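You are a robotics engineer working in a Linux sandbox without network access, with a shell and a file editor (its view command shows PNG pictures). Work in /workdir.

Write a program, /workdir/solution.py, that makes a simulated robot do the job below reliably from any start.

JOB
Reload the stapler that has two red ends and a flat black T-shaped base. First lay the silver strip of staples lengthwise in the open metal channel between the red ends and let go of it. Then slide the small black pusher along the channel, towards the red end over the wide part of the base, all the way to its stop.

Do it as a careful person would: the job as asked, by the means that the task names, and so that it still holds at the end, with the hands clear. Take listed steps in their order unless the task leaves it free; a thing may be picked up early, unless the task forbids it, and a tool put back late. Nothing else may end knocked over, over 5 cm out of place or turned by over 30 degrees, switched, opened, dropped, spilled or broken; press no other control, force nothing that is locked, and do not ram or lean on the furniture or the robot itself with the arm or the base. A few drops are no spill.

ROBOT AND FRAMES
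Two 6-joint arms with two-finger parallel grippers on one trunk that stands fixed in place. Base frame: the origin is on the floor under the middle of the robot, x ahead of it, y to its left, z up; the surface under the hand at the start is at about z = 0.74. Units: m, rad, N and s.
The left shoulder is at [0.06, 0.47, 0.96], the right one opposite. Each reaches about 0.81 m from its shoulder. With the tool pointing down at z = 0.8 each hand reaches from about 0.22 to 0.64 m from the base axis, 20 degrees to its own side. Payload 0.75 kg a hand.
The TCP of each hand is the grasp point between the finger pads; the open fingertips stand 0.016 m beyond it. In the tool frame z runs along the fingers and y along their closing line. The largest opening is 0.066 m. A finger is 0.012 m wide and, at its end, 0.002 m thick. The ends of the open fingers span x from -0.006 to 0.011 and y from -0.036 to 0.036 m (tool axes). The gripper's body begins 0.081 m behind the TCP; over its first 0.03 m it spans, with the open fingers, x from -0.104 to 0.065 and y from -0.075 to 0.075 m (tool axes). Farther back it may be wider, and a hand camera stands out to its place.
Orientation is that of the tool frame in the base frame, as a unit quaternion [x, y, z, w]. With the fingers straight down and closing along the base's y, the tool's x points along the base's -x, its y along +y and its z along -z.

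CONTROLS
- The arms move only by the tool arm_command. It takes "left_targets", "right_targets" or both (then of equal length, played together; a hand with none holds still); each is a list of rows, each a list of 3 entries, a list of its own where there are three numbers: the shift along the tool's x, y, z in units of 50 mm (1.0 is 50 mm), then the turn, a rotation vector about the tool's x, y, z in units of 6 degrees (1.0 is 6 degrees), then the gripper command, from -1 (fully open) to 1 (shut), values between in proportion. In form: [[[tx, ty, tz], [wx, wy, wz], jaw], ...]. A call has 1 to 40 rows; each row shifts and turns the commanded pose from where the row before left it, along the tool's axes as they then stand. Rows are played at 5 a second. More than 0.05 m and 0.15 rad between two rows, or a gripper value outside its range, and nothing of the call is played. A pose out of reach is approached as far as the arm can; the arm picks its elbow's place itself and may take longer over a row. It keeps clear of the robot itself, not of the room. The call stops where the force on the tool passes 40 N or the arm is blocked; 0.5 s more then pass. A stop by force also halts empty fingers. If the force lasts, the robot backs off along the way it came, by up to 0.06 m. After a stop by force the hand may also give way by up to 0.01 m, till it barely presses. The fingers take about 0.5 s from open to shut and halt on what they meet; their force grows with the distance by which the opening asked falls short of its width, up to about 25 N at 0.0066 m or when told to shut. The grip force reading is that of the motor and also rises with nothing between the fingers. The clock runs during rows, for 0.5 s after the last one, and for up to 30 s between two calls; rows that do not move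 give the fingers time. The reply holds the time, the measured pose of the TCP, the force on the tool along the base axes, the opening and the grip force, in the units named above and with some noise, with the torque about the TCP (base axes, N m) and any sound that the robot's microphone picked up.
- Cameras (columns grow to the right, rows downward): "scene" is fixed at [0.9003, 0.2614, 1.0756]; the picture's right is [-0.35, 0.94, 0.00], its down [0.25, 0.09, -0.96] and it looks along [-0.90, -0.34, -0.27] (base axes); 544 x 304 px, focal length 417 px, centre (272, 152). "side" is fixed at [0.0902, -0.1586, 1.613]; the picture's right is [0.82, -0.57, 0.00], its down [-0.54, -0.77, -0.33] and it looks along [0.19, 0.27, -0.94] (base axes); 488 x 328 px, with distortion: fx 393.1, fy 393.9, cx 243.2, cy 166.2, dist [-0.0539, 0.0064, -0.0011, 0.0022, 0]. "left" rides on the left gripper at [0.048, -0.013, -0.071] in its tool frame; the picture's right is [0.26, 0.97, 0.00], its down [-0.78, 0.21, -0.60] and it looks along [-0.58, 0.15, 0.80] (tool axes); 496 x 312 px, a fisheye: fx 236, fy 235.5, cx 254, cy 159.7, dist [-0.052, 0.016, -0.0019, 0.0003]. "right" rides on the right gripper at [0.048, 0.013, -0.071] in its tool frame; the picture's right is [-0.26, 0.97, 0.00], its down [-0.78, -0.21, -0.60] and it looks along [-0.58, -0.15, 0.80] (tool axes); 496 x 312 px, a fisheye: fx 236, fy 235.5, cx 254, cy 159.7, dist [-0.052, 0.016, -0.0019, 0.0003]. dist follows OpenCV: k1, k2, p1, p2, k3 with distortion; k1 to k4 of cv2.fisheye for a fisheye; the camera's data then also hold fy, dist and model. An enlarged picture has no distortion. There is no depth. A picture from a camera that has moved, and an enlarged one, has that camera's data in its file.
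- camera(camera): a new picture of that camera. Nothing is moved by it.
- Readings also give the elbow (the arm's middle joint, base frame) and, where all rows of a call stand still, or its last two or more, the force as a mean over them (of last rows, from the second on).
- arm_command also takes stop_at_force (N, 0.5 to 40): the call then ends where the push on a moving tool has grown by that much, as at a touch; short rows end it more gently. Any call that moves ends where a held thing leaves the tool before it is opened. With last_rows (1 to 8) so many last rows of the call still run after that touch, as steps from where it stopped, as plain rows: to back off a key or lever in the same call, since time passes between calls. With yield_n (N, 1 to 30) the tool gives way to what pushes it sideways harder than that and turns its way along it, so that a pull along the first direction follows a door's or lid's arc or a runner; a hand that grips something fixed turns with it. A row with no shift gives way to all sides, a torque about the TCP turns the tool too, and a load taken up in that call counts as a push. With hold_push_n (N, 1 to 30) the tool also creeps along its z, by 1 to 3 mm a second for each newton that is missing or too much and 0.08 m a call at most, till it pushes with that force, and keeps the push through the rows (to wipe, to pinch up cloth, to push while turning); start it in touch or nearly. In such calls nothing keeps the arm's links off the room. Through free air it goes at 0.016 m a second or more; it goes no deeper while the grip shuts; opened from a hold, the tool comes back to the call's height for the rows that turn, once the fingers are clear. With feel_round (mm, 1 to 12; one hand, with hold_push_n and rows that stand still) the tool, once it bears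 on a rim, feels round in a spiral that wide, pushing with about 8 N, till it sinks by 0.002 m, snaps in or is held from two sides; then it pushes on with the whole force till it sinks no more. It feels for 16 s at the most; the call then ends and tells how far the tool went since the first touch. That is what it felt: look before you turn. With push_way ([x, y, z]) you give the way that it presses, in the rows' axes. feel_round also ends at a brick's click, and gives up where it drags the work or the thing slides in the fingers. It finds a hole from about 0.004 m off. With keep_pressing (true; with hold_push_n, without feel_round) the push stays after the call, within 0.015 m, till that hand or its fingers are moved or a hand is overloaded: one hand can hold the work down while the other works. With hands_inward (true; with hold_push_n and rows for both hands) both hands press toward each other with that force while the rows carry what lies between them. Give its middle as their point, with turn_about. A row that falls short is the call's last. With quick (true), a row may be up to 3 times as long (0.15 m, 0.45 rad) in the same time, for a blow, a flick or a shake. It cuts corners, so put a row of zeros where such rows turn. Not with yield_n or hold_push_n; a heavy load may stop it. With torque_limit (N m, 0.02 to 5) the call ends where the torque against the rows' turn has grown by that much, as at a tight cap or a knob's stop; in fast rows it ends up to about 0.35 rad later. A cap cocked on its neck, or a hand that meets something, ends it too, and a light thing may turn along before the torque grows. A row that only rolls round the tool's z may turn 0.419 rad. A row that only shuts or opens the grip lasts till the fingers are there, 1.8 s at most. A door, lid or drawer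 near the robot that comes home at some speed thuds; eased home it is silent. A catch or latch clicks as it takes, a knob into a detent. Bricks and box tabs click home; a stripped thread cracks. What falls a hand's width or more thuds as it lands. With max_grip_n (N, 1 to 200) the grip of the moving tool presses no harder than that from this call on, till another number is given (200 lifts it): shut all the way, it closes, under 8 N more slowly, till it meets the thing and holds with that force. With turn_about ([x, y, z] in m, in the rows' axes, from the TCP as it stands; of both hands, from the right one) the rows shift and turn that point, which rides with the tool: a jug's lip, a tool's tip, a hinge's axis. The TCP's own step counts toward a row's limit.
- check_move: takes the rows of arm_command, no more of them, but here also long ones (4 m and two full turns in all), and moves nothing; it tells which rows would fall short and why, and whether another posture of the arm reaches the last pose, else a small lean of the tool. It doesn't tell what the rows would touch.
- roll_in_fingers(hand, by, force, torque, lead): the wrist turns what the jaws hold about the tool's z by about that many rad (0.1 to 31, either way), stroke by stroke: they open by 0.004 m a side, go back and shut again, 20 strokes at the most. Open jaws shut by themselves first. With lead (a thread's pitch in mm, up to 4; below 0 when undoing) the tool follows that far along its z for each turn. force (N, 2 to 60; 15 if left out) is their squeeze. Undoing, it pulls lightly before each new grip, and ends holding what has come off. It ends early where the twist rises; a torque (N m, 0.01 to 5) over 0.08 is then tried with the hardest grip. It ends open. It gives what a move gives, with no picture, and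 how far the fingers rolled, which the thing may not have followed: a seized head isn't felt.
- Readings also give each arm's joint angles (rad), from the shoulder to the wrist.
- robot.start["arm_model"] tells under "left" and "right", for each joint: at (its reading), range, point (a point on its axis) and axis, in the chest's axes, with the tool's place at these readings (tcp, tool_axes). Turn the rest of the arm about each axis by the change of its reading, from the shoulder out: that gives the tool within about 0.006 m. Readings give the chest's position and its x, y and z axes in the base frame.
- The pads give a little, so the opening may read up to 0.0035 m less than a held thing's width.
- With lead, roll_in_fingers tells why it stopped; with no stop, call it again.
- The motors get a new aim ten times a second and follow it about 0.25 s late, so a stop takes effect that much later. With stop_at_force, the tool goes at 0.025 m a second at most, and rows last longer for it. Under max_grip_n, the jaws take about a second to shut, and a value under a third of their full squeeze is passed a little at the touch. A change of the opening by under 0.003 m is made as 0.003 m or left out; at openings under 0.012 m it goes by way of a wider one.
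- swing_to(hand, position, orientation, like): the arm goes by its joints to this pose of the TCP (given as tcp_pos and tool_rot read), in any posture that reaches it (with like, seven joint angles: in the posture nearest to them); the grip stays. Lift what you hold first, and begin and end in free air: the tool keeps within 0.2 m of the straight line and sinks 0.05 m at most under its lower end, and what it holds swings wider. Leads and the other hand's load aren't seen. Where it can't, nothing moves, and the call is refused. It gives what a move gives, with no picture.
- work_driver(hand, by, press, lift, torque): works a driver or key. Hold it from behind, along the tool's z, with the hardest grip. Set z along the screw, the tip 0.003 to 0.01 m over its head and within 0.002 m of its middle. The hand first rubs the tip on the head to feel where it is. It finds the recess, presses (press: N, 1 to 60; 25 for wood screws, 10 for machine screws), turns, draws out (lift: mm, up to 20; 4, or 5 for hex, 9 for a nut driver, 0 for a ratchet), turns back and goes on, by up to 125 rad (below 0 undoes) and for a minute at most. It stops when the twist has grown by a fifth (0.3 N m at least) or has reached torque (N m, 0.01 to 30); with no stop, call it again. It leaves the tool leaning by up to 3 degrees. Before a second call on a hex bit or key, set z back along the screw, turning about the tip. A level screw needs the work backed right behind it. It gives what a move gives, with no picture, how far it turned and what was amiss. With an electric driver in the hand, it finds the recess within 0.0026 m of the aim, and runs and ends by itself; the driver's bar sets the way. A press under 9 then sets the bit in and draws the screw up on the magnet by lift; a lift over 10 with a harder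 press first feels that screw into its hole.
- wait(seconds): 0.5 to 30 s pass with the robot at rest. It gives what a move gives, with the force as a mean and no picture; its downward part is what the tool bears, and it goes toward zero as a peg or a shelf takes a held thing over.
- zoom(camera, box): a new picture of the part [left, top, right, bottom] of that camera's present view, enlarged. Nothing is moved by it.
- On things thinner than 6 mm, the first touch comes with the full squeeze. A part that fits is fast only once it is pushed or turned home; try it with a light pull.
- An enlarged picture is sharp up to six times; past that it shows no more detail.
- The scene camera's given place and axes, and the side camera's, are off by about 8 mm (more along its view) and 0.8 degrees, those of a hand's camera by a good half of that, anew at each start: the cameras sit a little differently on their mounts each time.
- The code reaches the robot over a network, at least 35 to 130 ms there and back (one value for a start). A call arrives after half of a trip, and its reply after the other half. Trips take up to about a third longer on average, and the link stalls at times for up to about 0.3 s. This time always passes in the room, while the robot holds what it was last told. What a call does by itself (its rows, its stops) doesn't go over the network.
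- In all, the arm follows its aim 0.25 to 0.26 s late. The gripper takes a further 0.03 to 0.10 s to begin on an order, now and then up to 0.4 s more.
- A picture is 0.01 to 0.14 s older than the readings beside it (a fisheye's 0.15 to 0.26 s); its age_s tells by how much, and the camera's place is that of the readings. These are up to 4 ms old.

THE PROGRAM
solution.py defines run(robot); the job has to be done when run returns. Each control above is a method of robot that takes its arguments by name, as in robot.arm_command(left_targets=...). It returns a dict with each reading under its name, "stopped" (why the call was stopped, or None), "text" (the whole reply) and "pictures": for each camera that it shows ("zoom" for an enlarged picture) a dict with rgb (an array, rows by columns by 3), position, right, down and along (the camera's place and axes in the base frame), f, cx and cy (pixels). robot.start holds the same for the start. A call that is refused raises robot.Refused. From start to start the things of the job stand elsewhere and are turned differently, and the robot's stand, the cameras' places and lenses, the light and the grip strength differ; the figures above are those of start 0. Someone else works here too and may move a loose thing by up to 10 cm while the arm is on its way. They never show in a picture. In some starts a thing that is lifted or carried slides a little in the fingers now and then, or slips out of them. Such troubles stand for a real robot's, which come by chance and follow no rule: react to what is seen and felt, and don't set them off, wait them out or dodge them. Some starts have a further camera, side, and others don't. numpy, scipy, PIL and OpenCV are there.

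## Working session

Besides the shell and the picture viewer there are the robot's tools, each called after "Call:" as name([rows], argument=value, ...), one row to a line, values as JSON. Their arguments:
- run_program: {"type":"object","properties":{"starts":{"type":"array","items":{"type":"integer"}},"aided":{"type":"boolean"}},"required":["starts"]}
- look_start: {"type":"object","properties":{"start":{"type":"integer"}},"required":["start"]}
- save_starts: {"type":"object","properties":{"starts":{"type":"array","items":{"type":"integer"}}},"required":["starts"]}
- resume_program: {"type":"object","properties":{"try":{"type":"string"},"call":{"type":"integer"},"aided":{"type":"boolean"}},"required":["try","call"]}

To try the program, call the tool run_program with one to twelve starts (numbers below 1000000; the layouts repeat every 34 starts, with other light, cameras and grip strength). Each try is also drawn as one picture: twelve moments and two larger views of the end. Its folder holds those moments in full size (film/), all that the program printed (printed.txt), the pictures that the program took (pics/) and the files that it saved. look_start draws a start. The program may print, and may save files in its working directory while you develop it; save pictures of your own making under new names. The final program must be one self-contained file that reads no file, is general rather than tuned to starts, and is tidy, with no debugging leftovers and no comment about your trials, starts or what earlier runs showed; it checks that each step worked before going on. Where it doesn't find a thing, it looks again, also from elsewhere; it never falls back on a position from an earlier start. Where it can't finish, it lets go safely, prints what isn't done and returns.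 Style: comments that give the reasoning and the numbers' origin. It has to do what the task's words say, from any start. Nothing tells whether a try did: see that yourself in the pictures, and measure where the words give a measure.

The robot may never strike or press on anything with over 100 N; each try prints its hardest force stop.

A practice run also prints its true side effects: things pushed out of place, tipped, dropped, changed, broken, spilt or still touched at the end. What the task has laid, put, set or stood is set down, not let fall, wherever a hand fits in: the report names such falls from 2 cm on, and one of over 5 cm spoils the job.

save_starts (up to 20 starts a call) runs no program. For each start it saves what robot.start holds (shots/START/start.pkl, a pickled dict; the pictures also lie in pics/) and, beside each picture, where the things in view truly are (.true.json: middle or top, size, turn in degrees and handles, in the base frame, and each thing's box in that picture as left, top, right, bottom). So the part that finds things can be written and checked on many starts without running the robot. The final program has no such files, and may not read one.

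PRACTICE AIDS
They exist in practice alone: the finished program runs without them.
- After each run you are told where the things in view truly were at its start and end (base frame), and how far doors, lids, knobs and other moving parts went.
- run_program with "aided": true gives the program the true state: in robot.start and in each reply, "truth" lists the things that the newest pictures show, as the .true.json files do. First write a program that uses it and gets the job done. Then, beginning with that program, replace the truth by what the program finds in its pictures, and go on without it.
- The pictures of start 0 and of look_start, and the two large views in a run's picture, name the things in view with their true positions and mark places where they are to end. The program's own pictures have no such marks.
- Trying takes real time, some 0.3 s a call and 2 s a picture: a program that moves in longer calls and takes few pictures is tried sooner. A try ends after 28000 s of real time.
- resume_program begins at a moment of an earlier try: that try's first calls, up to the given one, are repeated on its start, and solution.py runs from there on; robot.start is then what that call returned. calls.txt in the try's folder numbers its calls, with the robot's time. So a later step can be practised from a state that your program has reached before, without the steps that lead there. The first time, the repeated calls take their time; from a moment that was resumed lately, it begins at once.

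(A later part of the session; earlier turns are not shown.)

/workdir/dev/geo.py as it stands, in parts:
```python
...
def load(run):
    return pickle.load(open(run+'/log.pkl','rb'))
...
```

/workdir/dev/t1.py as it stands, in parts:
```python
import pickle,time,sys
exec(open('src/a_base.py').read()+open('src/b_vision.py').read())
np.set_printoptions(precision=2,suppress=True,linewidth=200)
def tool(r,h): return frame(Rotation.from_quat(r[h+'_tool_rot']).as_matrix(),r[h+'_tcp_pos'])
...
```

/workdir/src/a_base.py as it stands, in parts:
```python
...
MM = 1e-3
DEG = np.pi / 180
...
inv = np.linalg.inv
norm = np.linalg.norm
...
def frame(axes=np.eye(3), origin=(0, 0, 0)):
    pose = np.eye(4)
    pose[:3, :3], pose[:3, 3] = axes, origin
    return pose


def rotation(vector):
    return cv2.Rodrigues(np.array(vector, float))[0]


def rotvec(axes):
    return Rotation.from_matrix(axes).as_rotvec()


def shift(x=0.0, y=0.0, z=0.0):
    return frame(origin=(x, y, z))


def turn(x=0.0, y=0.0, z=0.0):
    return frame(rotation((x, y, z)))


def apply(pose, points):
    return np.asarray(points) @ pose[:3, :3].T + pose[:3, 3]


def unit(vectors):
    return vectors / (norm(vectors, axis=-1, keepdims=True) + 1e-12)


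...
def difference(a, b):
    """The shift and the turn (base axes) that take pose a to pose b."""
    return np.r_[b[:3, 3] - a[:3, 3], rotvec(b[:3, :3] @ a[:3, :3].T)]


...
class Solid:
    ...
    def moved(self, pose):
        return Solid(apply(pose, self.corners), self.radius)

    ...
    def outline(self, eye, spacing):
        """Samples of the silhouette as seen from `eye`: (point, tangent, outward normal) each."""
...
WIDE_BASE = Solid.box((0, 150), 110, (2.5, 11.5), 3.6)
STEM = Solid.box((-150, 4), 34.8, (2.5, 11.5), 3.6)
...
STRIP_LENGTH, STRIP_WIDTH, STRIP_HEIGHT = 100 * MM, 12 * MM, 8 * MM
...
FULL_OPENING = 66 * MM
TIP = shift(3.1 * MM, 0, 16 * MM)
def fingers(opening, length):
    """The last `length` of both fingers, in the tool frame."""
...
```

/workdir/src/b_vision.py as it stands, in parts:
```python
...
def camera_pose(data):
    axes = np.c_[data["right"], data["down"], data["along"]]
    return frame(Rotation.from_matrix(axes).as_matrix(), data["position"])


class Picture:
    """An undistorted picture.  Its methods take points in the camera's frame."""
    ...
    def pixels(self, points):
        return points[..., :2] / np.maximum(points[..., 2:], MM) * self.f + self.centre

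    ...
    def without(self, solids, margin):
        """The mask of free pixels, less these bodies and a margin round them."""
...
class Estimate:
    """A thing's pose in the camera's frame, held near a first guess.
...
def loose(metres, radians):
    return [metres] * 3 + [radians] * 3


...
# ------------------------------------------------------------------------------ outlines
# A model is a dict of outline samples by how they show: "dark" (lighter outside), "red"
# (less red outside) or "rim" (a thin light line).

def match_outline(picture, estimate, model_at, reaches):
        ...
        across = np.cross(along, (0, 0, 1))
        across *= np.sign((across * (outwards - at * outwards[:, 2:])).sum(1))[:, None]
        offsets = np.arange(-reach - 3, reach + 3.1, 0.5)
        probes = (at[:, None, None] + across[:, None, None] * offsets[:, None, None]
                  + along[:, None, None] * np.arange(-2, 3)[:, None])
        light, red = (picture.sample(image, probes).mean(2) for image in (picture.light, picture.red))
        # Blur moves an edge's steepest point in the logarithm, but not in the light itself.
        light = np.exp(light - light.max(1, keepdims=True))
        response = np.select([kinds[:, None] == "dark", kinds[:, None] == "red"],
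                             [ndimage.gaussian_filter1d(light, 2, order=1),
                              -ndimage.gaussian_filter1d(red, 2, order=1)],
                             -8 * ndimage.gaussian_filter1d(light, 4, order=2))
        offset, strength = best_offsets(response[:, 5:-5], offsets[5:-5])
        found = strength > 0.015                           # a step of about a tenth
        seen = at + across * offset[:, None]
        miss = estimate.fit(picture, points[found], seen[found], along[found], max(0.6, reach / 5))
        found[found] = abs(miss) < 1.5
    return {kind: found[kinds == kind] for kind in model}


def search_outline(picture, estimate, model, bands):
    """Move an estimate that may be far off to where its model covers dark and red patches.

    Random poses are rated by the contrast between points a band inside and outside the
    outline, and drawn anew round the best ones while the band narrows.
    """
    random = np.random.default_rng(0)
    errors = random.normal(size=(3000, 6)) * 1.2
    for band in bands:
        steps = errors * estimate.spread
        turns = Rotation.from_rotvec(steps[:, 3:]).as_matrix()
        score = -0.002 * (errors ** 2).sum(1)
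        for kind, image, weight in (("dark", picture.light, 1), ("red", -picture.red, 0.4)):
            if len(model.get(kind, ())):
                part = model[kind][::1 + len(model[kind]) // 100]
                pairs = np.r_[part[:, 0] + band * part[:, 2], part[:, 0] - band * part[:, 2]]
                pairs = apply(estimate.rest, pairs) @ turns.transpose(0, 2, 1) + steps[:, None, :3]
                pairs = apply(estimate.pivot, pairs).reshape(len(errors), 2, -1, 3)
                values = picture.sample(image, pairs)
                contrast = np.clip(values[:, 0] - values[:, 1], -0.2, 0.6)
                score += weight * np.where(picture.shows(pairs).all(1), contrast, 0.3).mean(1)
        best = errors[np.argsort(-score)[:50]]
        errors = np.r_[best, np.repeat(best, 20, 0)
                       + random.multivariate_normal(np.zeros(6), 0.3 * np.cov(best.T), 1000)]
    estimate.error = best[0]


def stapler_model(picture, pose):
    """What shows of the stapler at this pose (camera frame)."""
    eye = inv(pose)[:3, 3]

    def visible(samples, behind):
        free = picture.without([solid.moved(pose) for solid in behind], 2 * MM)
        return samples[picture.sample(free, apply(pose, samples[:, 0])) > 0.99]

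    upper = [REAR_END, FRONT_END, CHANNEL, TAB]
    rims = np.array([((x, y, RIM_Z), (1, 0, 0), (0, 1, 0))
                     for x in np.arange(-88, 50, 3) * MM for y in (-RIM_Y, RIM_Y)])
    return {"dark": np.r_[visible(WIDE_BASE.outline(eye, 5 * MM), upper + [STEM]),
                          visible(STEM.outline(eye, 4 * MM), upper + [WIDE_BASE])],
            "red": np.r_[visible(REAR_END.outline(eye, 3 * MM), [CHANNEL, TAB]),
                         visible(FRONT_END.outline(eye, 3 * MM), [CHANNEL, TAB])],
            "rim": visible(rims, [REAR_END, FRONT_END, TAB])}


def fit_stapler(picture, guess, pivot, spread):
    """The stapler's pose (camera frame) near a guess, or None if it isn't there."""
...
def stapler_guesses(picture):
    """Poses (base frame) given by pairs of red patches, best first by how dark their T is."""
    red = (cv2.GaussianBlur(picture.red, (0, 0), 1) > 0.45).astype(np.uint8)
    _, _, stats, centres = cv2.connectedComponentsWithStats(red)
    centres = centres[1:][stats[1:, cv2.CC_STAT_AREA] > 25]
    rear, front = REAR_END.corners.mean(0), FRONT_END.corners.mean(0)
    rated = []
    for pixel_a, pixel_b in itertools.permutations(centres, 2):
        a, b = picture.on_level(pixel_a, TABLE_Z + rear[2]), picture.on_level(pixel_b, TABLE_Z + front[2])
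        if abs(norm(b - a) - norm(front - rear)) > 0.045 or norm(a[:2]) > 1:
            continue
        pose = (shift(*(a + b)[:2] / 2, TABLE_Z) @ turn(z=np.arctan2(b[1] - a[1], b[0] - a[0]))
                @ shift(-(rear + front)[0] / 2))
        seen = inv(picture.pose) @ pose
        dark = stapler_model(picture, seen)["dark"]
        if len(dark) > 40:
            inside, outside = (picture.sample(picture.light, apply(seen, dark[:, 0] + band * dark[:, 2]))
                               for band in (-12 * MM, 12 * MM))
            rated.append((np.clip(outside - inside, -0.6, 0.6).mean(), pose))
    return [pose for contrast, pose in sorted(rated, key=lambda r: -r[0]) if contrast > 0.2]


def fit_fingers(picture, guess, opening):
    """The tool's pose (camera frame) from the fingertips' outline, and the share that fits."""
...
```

```bash
cd /workdir; cat > dev/t2.py <<'E'
from t1 import *
L=pickle.load(open('runs/004_start0/log.pkl','rb'))
W=shift(.34,-.05,.74)@turn(z=90*DEG)
last={}
of=Estimate.fit
def fit(self,picture,points,seen,tangents,tol):
    m=of(self,picture,points,seen,tangents,tol);last['v']=(picture.pixels(apply(self.pose,points)),picture.pixels(seen),m);return m
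Estimate.fit=fit
out=[]
for i in(9,10):
    h='right'
    d=L[i][1]['pictures']['zoom'];p=Picture(d,camera_pose(d));T=tool(L[i][2],h);M=inv(p.pose)@T;w=L[i][2][h+'_grip_width']
    M2,sh=fit_fingers(p,M,w)
    p.free=p.without([f.moved(M2) for f in fingers(w,.07)],2*MM)
    X=fit_stapler(p,inv(p.pose)@W,M,loose(.012,3*DEG))
    im=d['rgb'][:,:,::-1].copy();im[p.free<.5,0]=120;im=cv2.resize(im,None,fx=2,fy=2,interpolation=cv2.INTER_CUBIC)
    for a,b,m in zip(*last['v']):
        A=((a+.5)*2*16).astype(int);B=((a+5*(b-a)+.5)*2*16).astype(int)
        cv2.circle(im,A,16,(0,255,0),-1,cv2.LINE_AA,4);cv2.line(im,A,B,(0,255,255),1,cv2.LINE_AA,4)
    out.append(im)
cv2.imwrite('dev/m1.png',np.hstack([out[0][:,230:],out[1]]))
E
python3 dev/t2.py
```

```text
(no output)
```

View /workdir/dev/m1.png

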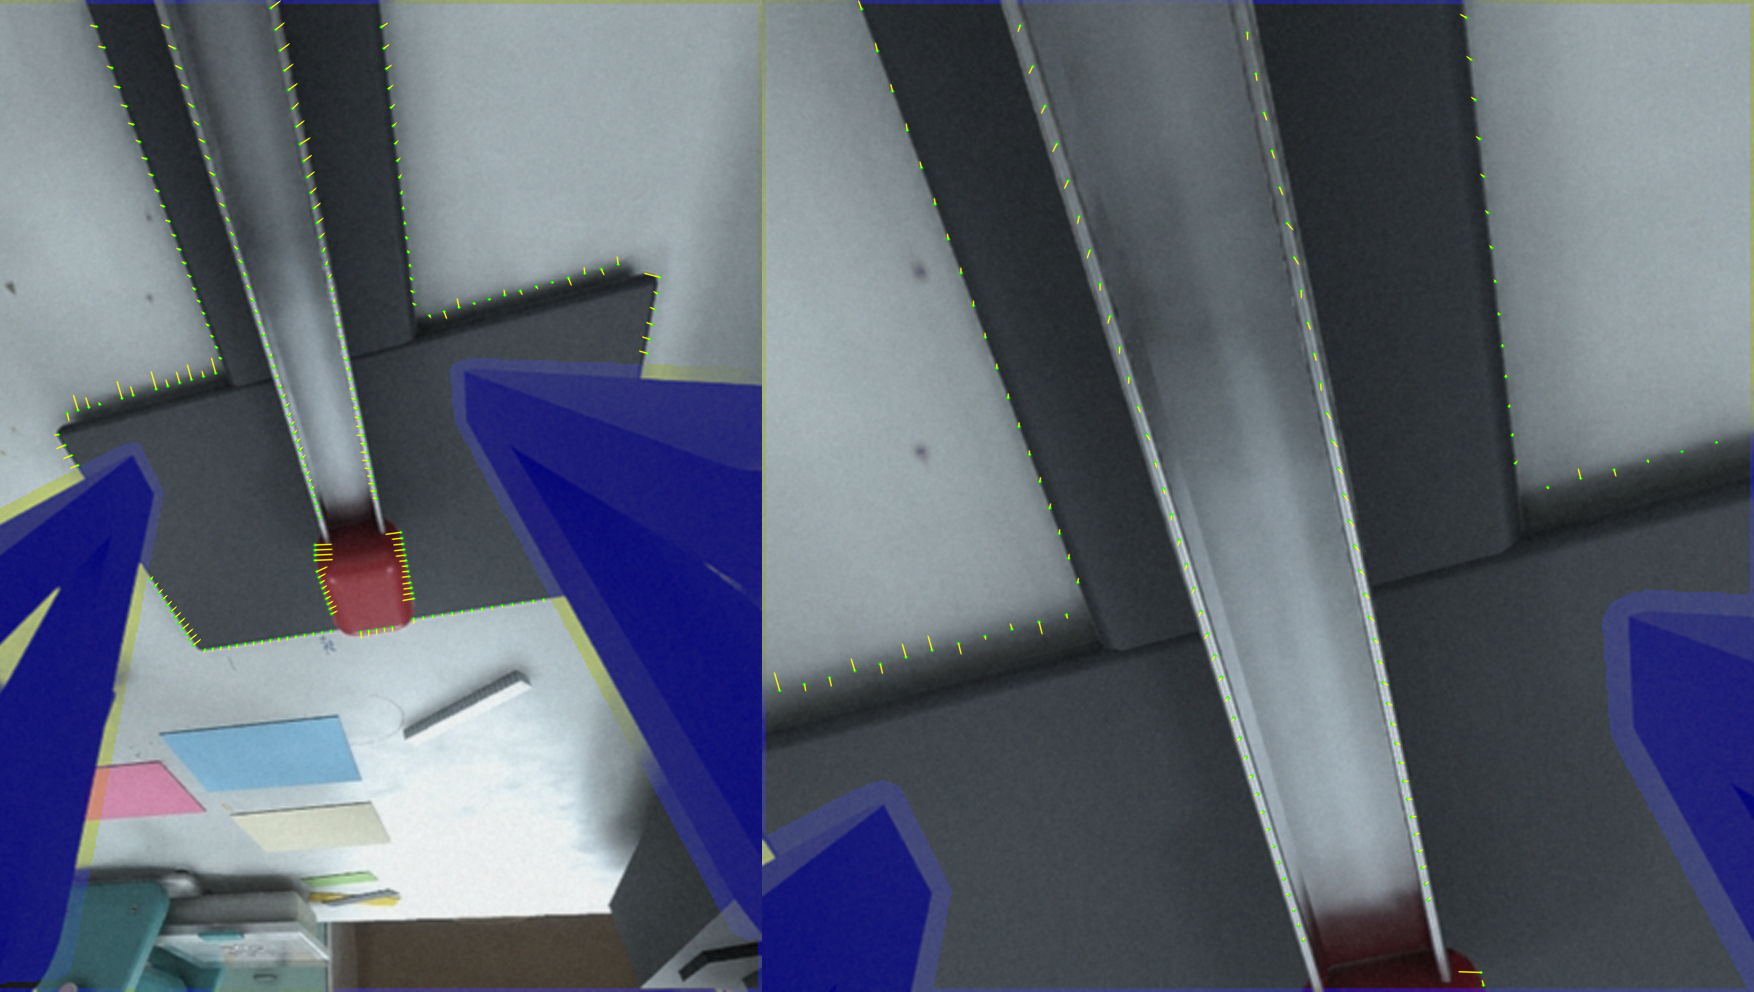

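```bash
cd /workdir; python3 - <<'E'
s=open('src/b_vision.py').read()
s=s.replace('''# A model is a dict of outline samples by how they show: "dark" (lighter outside), "red"
# (less red outside) or "rim" (a thin light line).''','''# A model is a dict of outline samples by how they show: "dark" (lighter outside), "shade" (the
# same, but soft), "red" (less red outside) or "rim" (a thin light line).''')
s=s.replace('''        response = np.select([kinds[:, None] == "dark", kinds[:, None] == "red"],
                             [ndimage.gaussian_filter1d(light, 2, order=1),
                              -ndimage.gaussian_filter1d(red, 2, order=1)],
                             -8 * ndimage.gaussian_filter1d(light, 4, order=2))''','''        response = np.select([kinds[:, None] == "rim", kinds[:, None] == "red"],
                             [-8 * ndimage.gaussian_filter1d(light, 4, order=2),
                              -ndimage.gaussian_filter1d(red * light, 2, order=1)],
                             ndimage.gaussian_filter1d(light, 2, order=1))''')
s=s.replace('''        miss = estimate.fit(picture, points[found], seen[found], along[found], max(0.6, reach / 5))''','''        tolerance = np.where(kinds == "shade", 25, max(0.6, reach / 5))
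        miss = estimate.fit(picture, points[found], seen[found], along[found], tolerance[found])''')
s=s.replace('''(("dark", picture.light, 1), ("red", -picture.red, 0.4)):''','''(("dark", picture.light, 1), ("shade", picture.light, 0.4),
                                    ("red", -picture.red, 0.4)):''')
s=s.replace('''    return {"dark": np.r_[visible(WIDE_BASE.outline(eye, 5 * MM), upper + [STEM]),
                          visible(STEM.outline(eye, 4 * MM), upper + [WIDE_BASE])],
''','''    base = np.r_[visible(WIDE_BASE.outline(eye, 4 * MM), upper + [STEM]),
                 visible(STEM.outline(eye, 3 * MM), upper + [WIDE_BASE])]
    # Where the camera looks at the base's side, the shadow under it blurs the edge by some mm.
    shaded = base[:, 2, 2] < -0.05
    return {"dark": base[~shaded], "shade": base[shaded],
''')
s=s.replace('''        dark = stapler_model(picture, seen)["dark"]
''','''        model = stapler_model(picture, seen)
        dark = np.r_[model["dark"], model["shade"]]
''')
open('src/b_vision.py','w').write(s)
E
python3 dev/t1.py | cut -c1-4,55- | head -19
cat > src/c_arm.py <<'E'
# ------------------------------------------------------------------------------ the arms

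class Setback(Exception):
    """A step did not go as planned; the job looks again and takes it up anew."""


class Arm:
    """One arm with its gripper and camera.

    `read` is the tool's pose by the motors and `aim` the pose last commanded.  `pose` is where
    the tool truly is, as far as its camera has shown: the reading plus `offset`.
    """

    def __init__(self, robot, side):
        self.robot, self.side = robot, side
        start = robot.start
        model = start["arm_model"][side]
        chest = frame(Rotation.from_matrix(np.transpose(start["chest axes"])).as_matrix(),
                      start["chest position"])
        self.used = np.any(model["axis"], axis=1)          # one of the seven entries is a blank
        self.axes = unit(np.array(model["axis"])[self.used]) @ chest[:3, :3].T
        self.pivots = apply(chest, np.array(model["point"])[self.used])
        self.limits = np.array(model["range"])[self.used].T
        self.first_joints = np.array(model["at"])[self.used]
        self.first_pose = chest @ frame(Rotation.from_matrix(np.transpose(model["tool_axes"])).as_matrix(),
                                        model["tcp"])
        self.note(start)
        self.aim, self.jaw = self.read, -1.0
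        self.offset = np.zeros(6)
        self.lens = start["pictures"][side]
        self.mount = inv(self.read) @ camera_pose(self.lens)
        # Friction halts each joint short of its aim, by 1 cm at the tool for the shoulder.  These
        # are typical lags for falling and for rising angles; each move corrects them.
        self.lags = np.outer((-1, 1), (2.5, 15, 9, 3, 3, 2)) * 1e-3

    def note(self, reply):
        self.read = frame(Rotation.from_quat(reply[self.side + "_tool_rot"]).as_matrix(),
                          reply[self.side + "_tcp_pos"])
        # The angles are rounded to half a millimetre at the tool; the pose gives them finer.
        self.joints = self.solve(self.read, np.array(reply[self.side + "_joint angles"])[self.used])
        self.opening = reply[self.side + "_grip_width"]

    @property
    def pose(self):
        return frame(rotation(self.offset[3:]) @ self.read[:3, :3], self.read[:3, 3] + self.offset[:3])

    def correct(self, true_pose):
        self.offset = difference(self.read, true_pose)

    def as_read(self, pose):
        return frame(rotation(-self.offset[3:]) @ pose[:3, :3], pose[:3, 3] - self.offset[:3])

    # ---- kinematics

    def forward(self, joints):
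        """The tool's pose and its Jacobian."""
        link, axes, pivots = np.eye(4), [], []
        for axis, pivot, angle in zip(self.axes, self.pivots, joints - self.first_joints):
            axes.append(link[:3, :3] @ axis)
            pivots.append(apply(link, pivot))
            spin = rotation(axis * angle)
            link = link @ frame(spin, pivot - spin @ pivot)
        tool = link @ self.first_pose
        return tool, np.c_[np.cross(axes, tool[:3, 3] - np.array(pivots)), axes].T

    def solve(self, goal, joints):
        """The joint angles near `joints` that bring the reading to `goal`, or closest to it."""
        for _ in range(25):
            tool, jacobian = self.forward(joints)
            # The roll is kept apart so that the last joint takes all of it, however large.
            local = tool[:3, :3].T @ goal[:3, :3]
            roll = np.arctan2(local[1, 0] - local[0, 1], local[0, 0] + local[1, 1])
            miss = np.r_[goal[:3, 3] - tool[:3, 3], np.cross(tool[:3, 2], goal[:3, 2])]
            if norm(miss) + abs(roll) < 2e-5:
                break
            step = np.linalg.solve(jacobian.T @ jacobian + 1e-5 * np.eye(6), jacobian.T @ miss)
            joints = joints + step / max(1, abs(step).max() / 0.3)
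            joints[5] += roll * (jacobian[3:, 5] @ tool[:3, 2])
        return joints

    def slack(self, goal, joints):
        """How far (rad) these angles keep from their limits; below 0 if they miss `goal`."""
        if norm(difference(self.forward(joints)[0], goal)) > MM:
            return -1.0
        return min((joints - self.limits[0]).min(), (self.limits[1] - joints).min())

    def ease(self, pose):
        """The joints' slack at a pose, reached by any roll of the wrist."""
        goal = self.as_read(pose)
        joints = self.solve(goal, self.joints)
        joints[5] = (joints[5] + np.pi) % (2 * np.pi) - np.pi
        return self.slack(goal, joints)

    def route(self, goal, stride):
        """Joint angles, row by row, for a straight way to `goal` that starts and ends gently."""
        start = self.read
        whole = goal[:3, :3] @ start[:3, :3].T
        swing = np.arctan2(whole[1, 0] - whole[0, 1], whole[0, 0] + whole[1, 1])
        for yaw in (swing, swing - np.sign(swing) * 2 * np.pi):    # the long way, if the wrist must
            lean = rotvec((rotation((0, 0, yaw)) @ start[:3, :3]).T @ goal[:3, :3])
            way = goal[:3, 3] - start[:3, 3]
            count = int(np.ceil(np.pi / 2 * max(norm(way) / stride, (abs(yaw) + norm(lean)) / 0.1)))
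            route = [self.joints]
            for part in np.sin(np.linspace(0, np.pi / 2, count + 2)[1:]) ** 2:
                pose = frame(rotation((0, 0, yaw * part)) @ start[:3, :3] @ rotation(lean * part),
                             start[:3, 3] + way * part)
                route.append(self.solve(pose, route[-1]))
                if self.slack(pose, route[-1]) < 0.02:
                    break
            else:
                return route
        raise Setback(f"the {self.side} hand does not reach {goal[:3, 3].round(3)}")

    # ---- moving

    def play(self, aims, **options):
        """Command these poses, one a row."""
        for first in range(0, len(aims), 40):
            rows, aim = [], self.aim
            for pose in aims[first:first + 40]:
                step, aim = inv(aim) @ pose, pose
                rows.append([(step[:3, 3] / 0.05).tolist(), (rotvec(step[:3, :3]) / (6 * DEG)).tolist(),
                             self.jaw])
            reply = self.robot.arm_command(**{self.side + "_targets": rows}, **options)
            self.note(reply)
            trouble = reply["stopped"] or "; ".join(key for key in reply if "out of reach" in key)
            self.aim = self.read if trouble else aim
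            if trouble:
                raise Setback(f"the {self.side} arm stopped: {trouble}")

    def move(self, pose, stride=0.025):
        """Go straight to a pose, by at most `stride` a row, leading each joint by its lag."""
        route = self.route(self.as_read(pose), stride)
        lead = self.solve(self.aim, self.joints) - self.joints
        sense, farthest, aims = np.zeros(6), self.joints, []
        for joints in route[1:]:
            moving = abs(joints - farthest) > 0.001        # less is below the motors' resolution
            sense = np.where(moving, np.sign(joints - farthest), sense)
            farthest = np.where(moving | ((joints - farthest) * sense > 0), joints, farthest)
            lead = np.select([sense < 0, sense > 0], list(self.lags), lead)
            if not aims:
                aims.append(self.joints + 0.7 * lead)      # take up the play, so that all start together
            aims.append(farthest + lead)
        self.play([self.forward(joints)[0] for joints in aims])
        for lags, moved in zip(self.lags, (sense < 0, sense > 0)):
            lags[moved] += 0.7 * (np.clip(aims[-1] - self.joints, -0.035, 0.035) - lags)[moved]

    def settle(self, pose, stride=0.008, within=0.8 * MM):
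        """Go to a pose and mend what friction leaves, until the strip's ends would be `within` it."""
        for _ in range(5):
            self.move(pose, stride)
            miss = difference(self.pose @ TIP, pose @ TIP)
            if max(abs(miss[:3]).max(), abs(miss[3:]).max() * STRIP_LENGTH / 2) < within:
                return

    def open_to(self, opening, rows=3):
        self.jaw = float(np.clip(1 - 2 * opening / FULL_OPENING, -1, 1))
        self.play([self.aim] * rows)

    # ---- looking

    def look(self, box):
        """An enlarged picture from the hand, with the fingers masked."""
        picture = Picture(zoom(self.robot, self.side, box), self.pose @ self.mount)
        picture.free = picture.without([finger.moved(inv(self.mount))
                                        for finger in fingers(self.opening, 0.07)], 1.2 * MM)
        return picture

    def look_at(self, points):
        return self.look(box_round(self.lens, apply(inv(self.pose @ self.mount), points)))


def box_round(lens, points):
    """The part of a camera's picture that holds these points (camera frame)."""
    off_axis = np.arctan2(norm(points[:, :2], axis=1), points[:, 2])
    if lens.get("model") == "fisheye":
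        radius = off_axis * (1 + lens["dist"][0] * off_axis ** 2)
    else:
        radius = np.tan(np.minimum(off_axis, 1.2))
    pixels = unit(points[:, :2]) * radius[:, None] * lens["f"] + (lens["cx"], lens["cy"])
    size = np.array(np.shape(lens["rgb"])[1::-1])
    low = np.clip(pixels.min(0) - 4, 0, size - 60)
    return np.r_[low, np.clip(pixels.max(0) + 4, low + 60, size)]


def zoom(robot, camera, box):
    return robot.zoom(camera=camera, box=[int(edge) for edge in box])["pictures"]["zoom"]


E
cat > dev/wrap.py <<'E'


# ---- development logging (not part of the final program)
import pickle as _pickle, traceback as _tb
np.set_printoptions(precision=2, suppress=True, linewidth=200)
_LOG = []; _OUT = []
def _P(*a):
    _OUT.append(" ".join(str(x) for x in a))
def _d6(v): return np.asarray(v) / ([MM] * 3 + [DEG] * 3)
class _Spy:
    def __init__(s, r): s._r = r; s.start = r.start; s.Refused = r.Refused
    def __getattr__(s, n):
        f = getattr(s._r, n)
        def g(**k):
            r = f(**k); _LOG.append((n, k, r)); return r
        return g
_move = Arm.move
def _mv(self, pose, stride=0.025):
    d0 = difference(self.pose @ TIP, pose @ TIP)
    try:
        _move(self, pose, stride)
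    finally:
        r = _LOG[-1][2] if _LOG else {}
        _P(f"#{len(_LOG)} t={r.get('t')} {self.side} move", _d6(d0).round(1), "miss", _d6(difference(pose @ TIP, self.pose @ TIP)).round(1), "w", self.opening, "F", r.get(self.side + "_contact_force"))
Arm.move = _mv
_run = run
def run(robot):
    try:
        _run(_Spy(robot))
    except BaseException:
        _P(_tb.format_exc()); raise
    finally:
        _pickle.dump((robot.start, _LOG, globals().get("_EXTRA")), open("log.pkl", "wb"))
        open("out.txt", "w").write("\n".join(_OUT) + "\n")
E
cat > dev/exp1.py <<'E'
_EXTRA=[]
def run(robot):
    T={t['name']:t for t in robot.start['truth']}
    b=T['booklet stapler'];W=shift(*b['centre'][:2],.74)@turn(z=(b['yaw']-90)*DEG)
    A={h:Arm(robot,h) for h in('left','right')}
    def tool(F,x,y,z,yaw,lean=0): return F@shift(x,y,z)@turn(z=yaw*DEG)@turn(x=np.pi)@turn(y=lean*DEG)@inv(TIP)
    def shot(tag,a,box,F): _EXTRA.append((tag,a.side,a.read,a.joints,a.opening,zoom(robot,a.side,box),F,_LOG[-1][2].get('truth')))
    WIDE=[120,0,390,200];FING=[150,50,365,200]
    L,R=A['left'],A['right'];I=np.eye(4)
    L.move(tool(I,.36,.3,.95,180));R.move(tool(I,.33,-.33,.93,225,15));shot('fing',R,FING,W)
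    for x,z,yaw,lean in[(-.02,.15,180,0),(-.02,.09,180,0),(-.02,.075,180,0),(-.022,.077,180,0),(-.02,.11,180,-12),(-.02,.11,180,12),(-.07,.14,90,0),(-.07,.105,90,0),(-.04,.105,90,0),(-.07,.105,90,0)]:
        R.settle(tool(W,x,0,z,yaw,lean),.015);shot('stap',R,WIDE,W)
    R.move(tool(I,.33,-.35,.97,180))
    s=T['staple strip'];S=shift(*s['centre'][:2],.748)@turn(z=((s['yaw']+90-60)%180+60)*DEG)
    for z in(.13,.07,.04):
        try: L.settle(tool(S,0,0,z,0,0),.015)
        except Setback as e: _P(e)
        if z>.1: shot('fing',L,FING,S)
        shot('strip',L,[160,0,350,180],S)
    L.move(tool(S,0,0,.15,0,0))
    for x,z,yaw,lean in[(.1,.14,0,0),(-.01,.14,180,24),(-.01,.09,180,24),(-.01,.075,180,24),(-.012,.077,180,24)]:
        try: L.settle(tool(W,x,0,z,yaw,lean),.015);shot('stap',L,WIDE,W)
        except Setback as e: _P(e)
E
cat src/a_base.py src/b_vision.py src/c_arm.py dev/exp1.py dev/wrap.py > solution.py
```

```text
5 fitap [-1.13  4.89  0.06  0.81 -1.69 -0.74] 0.2
6 fitap [-1.18  5.44  0.18  0.71 -1.68 -0.67] 0.2
7 fitap [-1.62  6.01  0.38  0.49 -1.53 -0.53] 0.2
8 fistap [-1.66  6.38  0.3   0.36 -1.53 -0.57] 0.2
9 fistap [-1.57  6.5   0.59  0.5  -1.56 -0.49] 0.2
10 f stap [-1.71 -3.67  1.    0.58 -1.59 -0.49] 0.1
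11 f stap [-2.5  13.59  0.65 -0.99 -1.2  -0.97] 0.2
12 f stap [12.86 13.08 11.33 -1.06  5.17 -1.92] 0.1
13 f stap None 0.1
14 f stap None 0.1
15 fstap [-1.96  5.58  0.1   0.74 -0.96 -0.68] 0.2
16 fstap None 0.1
17 fstap None 0.1
18 f stap None 0.1
19 f stap [-3.56  6.39  0.22  1.53 -0.42 -0.02] 0.2
20 fstap [-3.64  7.65  1.02  1.12 -0.3   0.17] 0.1
21 f stap [-1.21  6.04 -1.25  0.25 -1.65 -0.63] 0.2
22 f stap [-1.61  5.87 -1.09  0.46 -1.76 -0.53] 0.2
25 fstap [-0.97  8.45 -3.02  0.49 -1.46 -0.53] 0.2
```

Call:
run_program(starts=[3,8,14,15], aided=true)

```text
start 3: the program ran to its end; ended at 102 s after 74 calls; force stops 0; side effects: none; picture: runs/006_start3/film.png
truly, at the start (base frame, m): staple strip middle [0.358, 0.228, 0.744], turned -141.0 degrees; booklet stapler staple channel top [0.39, -0.08, 0.776], turned 180.0 degrees; booklet stapler staple pusher middle [0.39, -0.15, 0.793], slid to 0.0 (shut 0.0, open 0.046); booklet stapler arm middle [0.39, -0.01, 0.785], turned to -0.0 degrees (shut 0.0, open 5.0); booklet stapler middle [0.39, -0.05, 0.765], turned 180.0 degrees; rubber stamp middle [0.49, -0.34, 0.753], turned -84.0 degrees; rubber stamp middle [0.55, -0.27, 0.753], turned -90.0 degrees; gift tag middle [0.683, -0.19, 0.741], turned -85.0 degrees; gift tag middle [0.683, -0.1, 0.741], turned -94.0 degrees; open ink pad middle [0.67, -0.32, 0.747], turned -90.0 degrees; envelope middle [0.51, -0.49, 0.741], turned -88.0 degrees; ink cube middle [0.59, 0.12, 0.755], turned -100.0 degrees; card blank middle [0.51, 0.26, 0.741], turned -91.0 degrees
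truly, at the end (base frame, m): staple strip middle [0.358, 0.228, 0.744], turned -141.0 degrees; booklet stapler staple channel top [0.39, -0.08, 0.776], turned 180.0 degrees; booklet stapler staple pusher middle [0.39, -0.15, 0.793], slid to 0.0 (shut 0.0, open 0.046); booklet stapler arm middle [0.39, -0.01, 0.785], turned to -0.0 degrees (shut 0.0, open 5.0); booklet stapler middle [0.39, -0.05, 0.765], turned 180.0 degrees; ink cube middle [0.59, 0.12, 0.755], turned -100.0 degrees; rubber stamp middle [0.49, -0.34, 0.753], turned -84.0 degrees; card blank middle [0.51, 0.26, 0.741], turned -91.0 degrees; rubber stamp middle [0.55, -0.27, 0.753], turned -90.0 degrees; envelope middle [0.51, -0.49, 0.741], turned -88.0 degrees; gift tag middle [0.683, -0.1, 0.741], turned -94.0 degrees; stamp platform lid middle [0.752, 0.09, 0.762], turned to -0.8 degrees (shut 0.0, open 168.0); gift tag middle [0.683, -0.19, 0.741], turned -85.0 degrees; stamp platform middle [0.76, 0.09, 0.753], turned -90.0 degrees; card blank middle [0.67, 0.3, 0.741], turned -91.0 degrees; open ink pad middle [0.67, -0.32, 0.747], turned -90.0 degrees
truly, parts that move: booklet stapler staple pusher slides from 0 (shut) to 46 (open) mm: 0 at the start, 0 to 0 on the way, 0 at the end; booklet stapler arm turns from 0 (shut) to 5 (open) degrees: -0 at the start, -0 to -0 on the way, -0 at the end; stamp platform lid turns from 0 (shut) to 168 (open) degrees: -0.8 at the start, -0.8 to -0.8 on the way, -0.8 at the end

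start 8: the program ran to its end; ended at 100 s after 69 calls; force stops 0; side effects: none; picture: runs/006_start8/film.png
truly, at the start (base frame, m): staple strip middle [0.322, 0.113, 0.744], turned -118.0 degrees; booklet stapler staple channel top [0.34, -0.13, 0.776], turned -180.0 degrees; booklet stapler staple pusher middle [0.34, -0.2, 0.793], slid to 0.0 (shut 0.0, open 0.046); rubber stamp middle [0.44, -0.39, 0.753], turned -84.0 degrees; booklet stapler arm middle [0.34, -0.06, 0.785], turned to -0.0 degrees (shut 0.0, open 5.0); rubber stamp middle [0.5, -0.32, 0.753], turned -90.0 degrees; booklet stapler middle [0.34, -0.1, 0.765], turned -180.0 degrees; envelope middle [0.46, -0.54, 0.741], turned -88.0 degrees; card blank middle [0.46, 0.21, 0.741], turned -91.0 degrees; ink cube middle [0.54, 0.07, 0.755], turned -100.0 degrees; open ink pad middle [0.62, -0.37, 0.747], turned -90.0 degrees; card scrap middle [0.64, -0.5, 0.741], turned -105.0 degrees; gift tag middle [0.633, -0.24, 0.741], turned -85.0 degrees; card blank middle [0.46, 0.37, 0.741], turned -88.0 degrees; gift tag middle [0.633, -0.15, 0.741], turned -94.0 degrees; card blank middle [0.62, 0.25, 0.741], turned -91.0 degrees
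truly, at the end (base frame, m): staple strip middle [0.322, 0.113, 0.744], turned -118.0 degrees; booklet stapler staple channel top [0.34, -0.13, 0.776], turned -180.0 degrees; booklet stapler staple pusher middle [0.34, -0.2, 0.793], slid to 0.0 (shut 0.0, open 0.046); booklet stapler arm middle [0.34, -0.06, 0.785], turned to -0.0 degrees (shut 0.0, open 5.0); booklet stapler middle [0.34, -0.1, 0.765], turned -180.0 degrees; ink cube middle [0.54, 0.07, 0.755], turned -100.0 degrees; rubber stamp middle [0.44, -0.39, 0.753], turned -84.0 degrees; card blank middle [0.46, 0.21, 0.741], turned -91.0 degrees; rubber stamp middle [0.5, -0.32, 0.753], turned -90.0 degrees; envelope middle [0.46, -0.54, 0.741], turned -88.0 degrees; gift tag middle [0.633, -0.15, 0.741], turned -94.0 degrees; open ink pad middle [0.62, -0.37, 0.747], turned -90.0 degrees; stamp platform lid middle [0.702, 0.04, 0.762], turned to -0.8 degrees (shut 0.0, open 168.0); stamp platform middle [0.71, 0.04, 0.753], turned -90.0 degrees; card blank middle [0.62, 0.25, 0.741], turned -91.0 degrees; gift tag middle [0.633, -0.24, 0.741], turned -85.0 degrees
truly, parts that move: booklet stapler staple pusher slides from 0 (shut) to 46 (open) mm: 0 at the start, 0 to 0 on the way, 0 at the end; booklet stapler arm turns from 0 (shut) to 5 (open) degrees: -0 at the start, -0 to -0 on the way, -0 at the end; die press die lid turns from 0 (shut) to 115 (open) degrees: -0.7 at the start, -0.7 to -0.7 on the way, -0.7 at the end; stamp platform lid turns from 0 (shut) to 168 (open) degrees: -0.8 at the start, -0.8 to -0.8 on the way, -0.8 at the end

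start 14: the program ran to its end; ended at 143 s after 93 calls; force stops 0; side effects: none; picture: runs/006_start14/film.png
truly, at the start (base frame, m): staple strip middle [0.226, 0.273, 0.744], turned -58.0 degrees; booklet stapler staple channel top [0.34, -0.08, 0.776], turned -180.0 degrees; booklet stapler staple pusher middle [0.34, -0.15, 0.793], slid to 0.0 (shut 0.0, open 0.046); booklet stapler arm middle [0.34, -0.01, 0.785], turned to -0.0 degrees (shut 0.0, open 5.0); booklet stapler middle [0.34, -0.05, 0.765], turned -180.0 degrees; ink cube middle [0.54, 0.12, 0.755], turned -100.0 degrees; rubber stamp middle [0.44, -0.34, 0.753], turned -84.0 degrees; rubber stamp middle [0.5, -0.27, 0.753], turned -90.0 degrees; card blank middle [0.46, 0.26, 0.741], turned -91.0 degrees; gift tag middle [0.633, -0.19, 0.741], turned -85.0 degrees; open ink pad middle [0.62, -0.32, 0.747], turned -90.0 degrees; envelope middle [0.46, -0.49, 0.741], turned -88.0 degrees; gift tag middle [0.633, -0.1, 0.741], turned -94.0 degrees; card blank middle [0.46, 0.42, 0.741], turned -88.0 degrees; card blank middle [0.62, 0.3, 0.741], turned -91.0 degrees; stamp platform lid middle [0.702, 0.09, 0.762], turned to -0.8 degrees (shut 0.0, open 168.0)
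truly, at the end (base frame, m): staple strip middle [0.226, 0.273, 0.744], turned -58.0 degrees; booklet stapler staple channel top [0.34, -0.08, 0.776], turned -180.0 degrees; booklet stapler staple pusher middle [0.34, -0.15, 0.793], slid to 0.0 (shut 0.0, open 0.046); booklet stapler arm middle [0.34, -0.01, 0.785], turned to -0.0 degrees (shut 0.0, open 5.0); booklet stapler middle [0.34, -0.05, 0.765], turned -180.0 degrees; rubber stamp middle [0.44, -0.34, 0.753], turned -84.0 degrees; ink cube middle [0.54, 0.12, 0.755], turned -100.0 degrees; rubber stamp middle [0.5, -0.27, 0.753], turned -90.0 degrees; envelope middle [0.46, -0.49, 0.741], turned -88.0 degrees; gift tag middle [0.633, -0.1, 0.741], turned -94.0 degrees; gift tag middle [0.633, -0.19, 0.741], turned -85.0 degrees; card blank middle [0.46, 0.26, 0.741], turned -91.0 degrees; open ink pad middle [0.62, -0.32, 0.747], turned -90.0 degrees; stamp platform lid middle [0.702, 0.09, 0.762], turned to -0.8 degrees (shut 0.0, open 168.0); card scrap middle [0.64, -0.45, 0.741], turned -105.0 degrees; stamp platform middle [0.71, 0.09, 0.753], turned -90.0 degrees
truly, parts that move: booklet stapler staple pusher slides from 0 (shut) to 46 (open) mm: 0 at the start, 0 to 0 on the way, 0 at the end; booklet stapler arm turns from 0 (shut) to 5 (open) degrees: -0 at the start, -0 to -0 on the way, -0 at the end; stamp platform lid turns from 0 (shut) to 168 (open) degrees: -0.8 at the start, -0.8 to -0.8 on the way, -0.8 at the end; die press crank turns from 0 (shut) to 360 (open) degrees: 0 at the start, 0 to 0 on the way, 0 at the end

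start 15: the program ran to its end; ended at 81 s after 54 calls; force stops 0; side effects: none; picture: runs/006_start15/film.png
truly, at the start (base frame, m): staple strip middle [0.541, 0.251, 0.744], turned -155.0 degrees; booklet stapler staple channel top [0.396, -0.085, 0.776], turned 135.0 degrees; booklet stapler staple pusher middle [0.346, -0.134, 0.793], slid to 0.0 (shut 0.0, open 0.046); rubber stamp middle [0.375, -0.332, 0.753], turned -135.0 degrees; gift tag middle [0.526, -0.37, 0.741], turned -130.0 degrees; rubber stamp middle [0.283, -0.339, 0.753], turned -129.0 degrees; gift tag middle [0.589, -0.306, 0.741], turned -139.0 degrees; open ink pad middle [0.424, -0.453, 0.747], turned -135.0 degrees; booklet stapler arm middle [0.446, -0.035, 0.785], turned to -0.0 degrees (shut 0.0, open 5.0); booklet stapler middle [0.417, -0.064, 0.765], turned 135.0 degrees; eyelet press lever middle [0.708, -0.453, 0.941], turned to -0.0 degrees (shut 0.0, open 46.0); ink cube middle [0.679, -0.085, 0.755], turned -145.0 degrees; card scrap middle [0.346, -0.559, 0.741], turned -150.0 degrees; envelope middle [0.191, -0.46, 0.741], turned -133.0 degrees; eyelet press ram middle [0.733, -0.478, 0.822], slid to 0.0 (shut 0.0, open 0.024); stamp platform lid middle [0.772, -0.221, 0.762], turned to -0.8 degrees (shut 0.0, open 168.0)
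truly, at the end (base frame, m): staple strip middle [0.541, 0.251, 0.744], turned -155.0 degrees; booklet stapler staple channel top [0.396, -0.085, 0.776], turned 135.0 degrees; booklet stapler staple pusher middle [0.346, -0.134, 0.793], slid to 0.0 (shut 0.0, open 0.046); rubber stamp middle [0.283, -0.339, 0.753], turned -129.0 degrees; rubber stamp middle [0.375, -0.332, 0.753], turned -135.0 degrees; open ink pad middle [0.424, -0.453, 0.747], turned -135.0 degrees; card blank middle [0.721, 0.071, 0.741], turned -136.0 degrees; envelope middle [0.191, -0.46, 0.741], turned -133.0 degrees; gift tag middle [0.526, -0.37, 0.741], turned -130.0 degrees; booklet stapler arm middle [0.446, -0.035, 0.785], turned to -0.0 degrees (shut 0.0, open 5.0); card scrap middle [0.346, -0.559, 0.741], turned -150.0 degrees; card blank middle [0.834, 0.184, 0.741], turned -133.0 degrees; booklet stapler middle [0.417, -0.064, 0.765], turned 135.0 degrees; gift tag middle [0.589, -0.306, 0.741], turned -139.0 degrees; corner rounder lever middle [0.558, -0.646, 0.912], turned to -0.0 degrees (shut 0.0, open 46.0); ink cube middle [0.679, -0.085, 0.755], turned -145.0 degrees
truly, parts that move: booklet stapler staple pusher slides from 0 (shut) to 46 (open) mm: 0 at the start, 0 to 0 on the way, 0 at the end; booklet stapler arm turns from 0 (shut) to 5 (open) degrees: -0 at the start, -0 to -0 on the way, -0 at the end; eyelet press lever turns from 0 (shut) to 46 (open) degrees: -0 at the start, -0 to -0 on the way, -0 at the end; eyelet press ram slides from 0 (shut) to 24 (open) mm: 0 at the start, 0 to 0 on the way, 0 at the end; stamp platform lid turns from 0 (shut) to 168 (open) degrees: -0.8 at the start, -0.8 to -0.8 on the way, -0.8 at the end; corner rounder lever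 turns from 0 (shut) to 46 (open) degrees: -0 at the start, -0 to -0 on the way, -0 at the end
```

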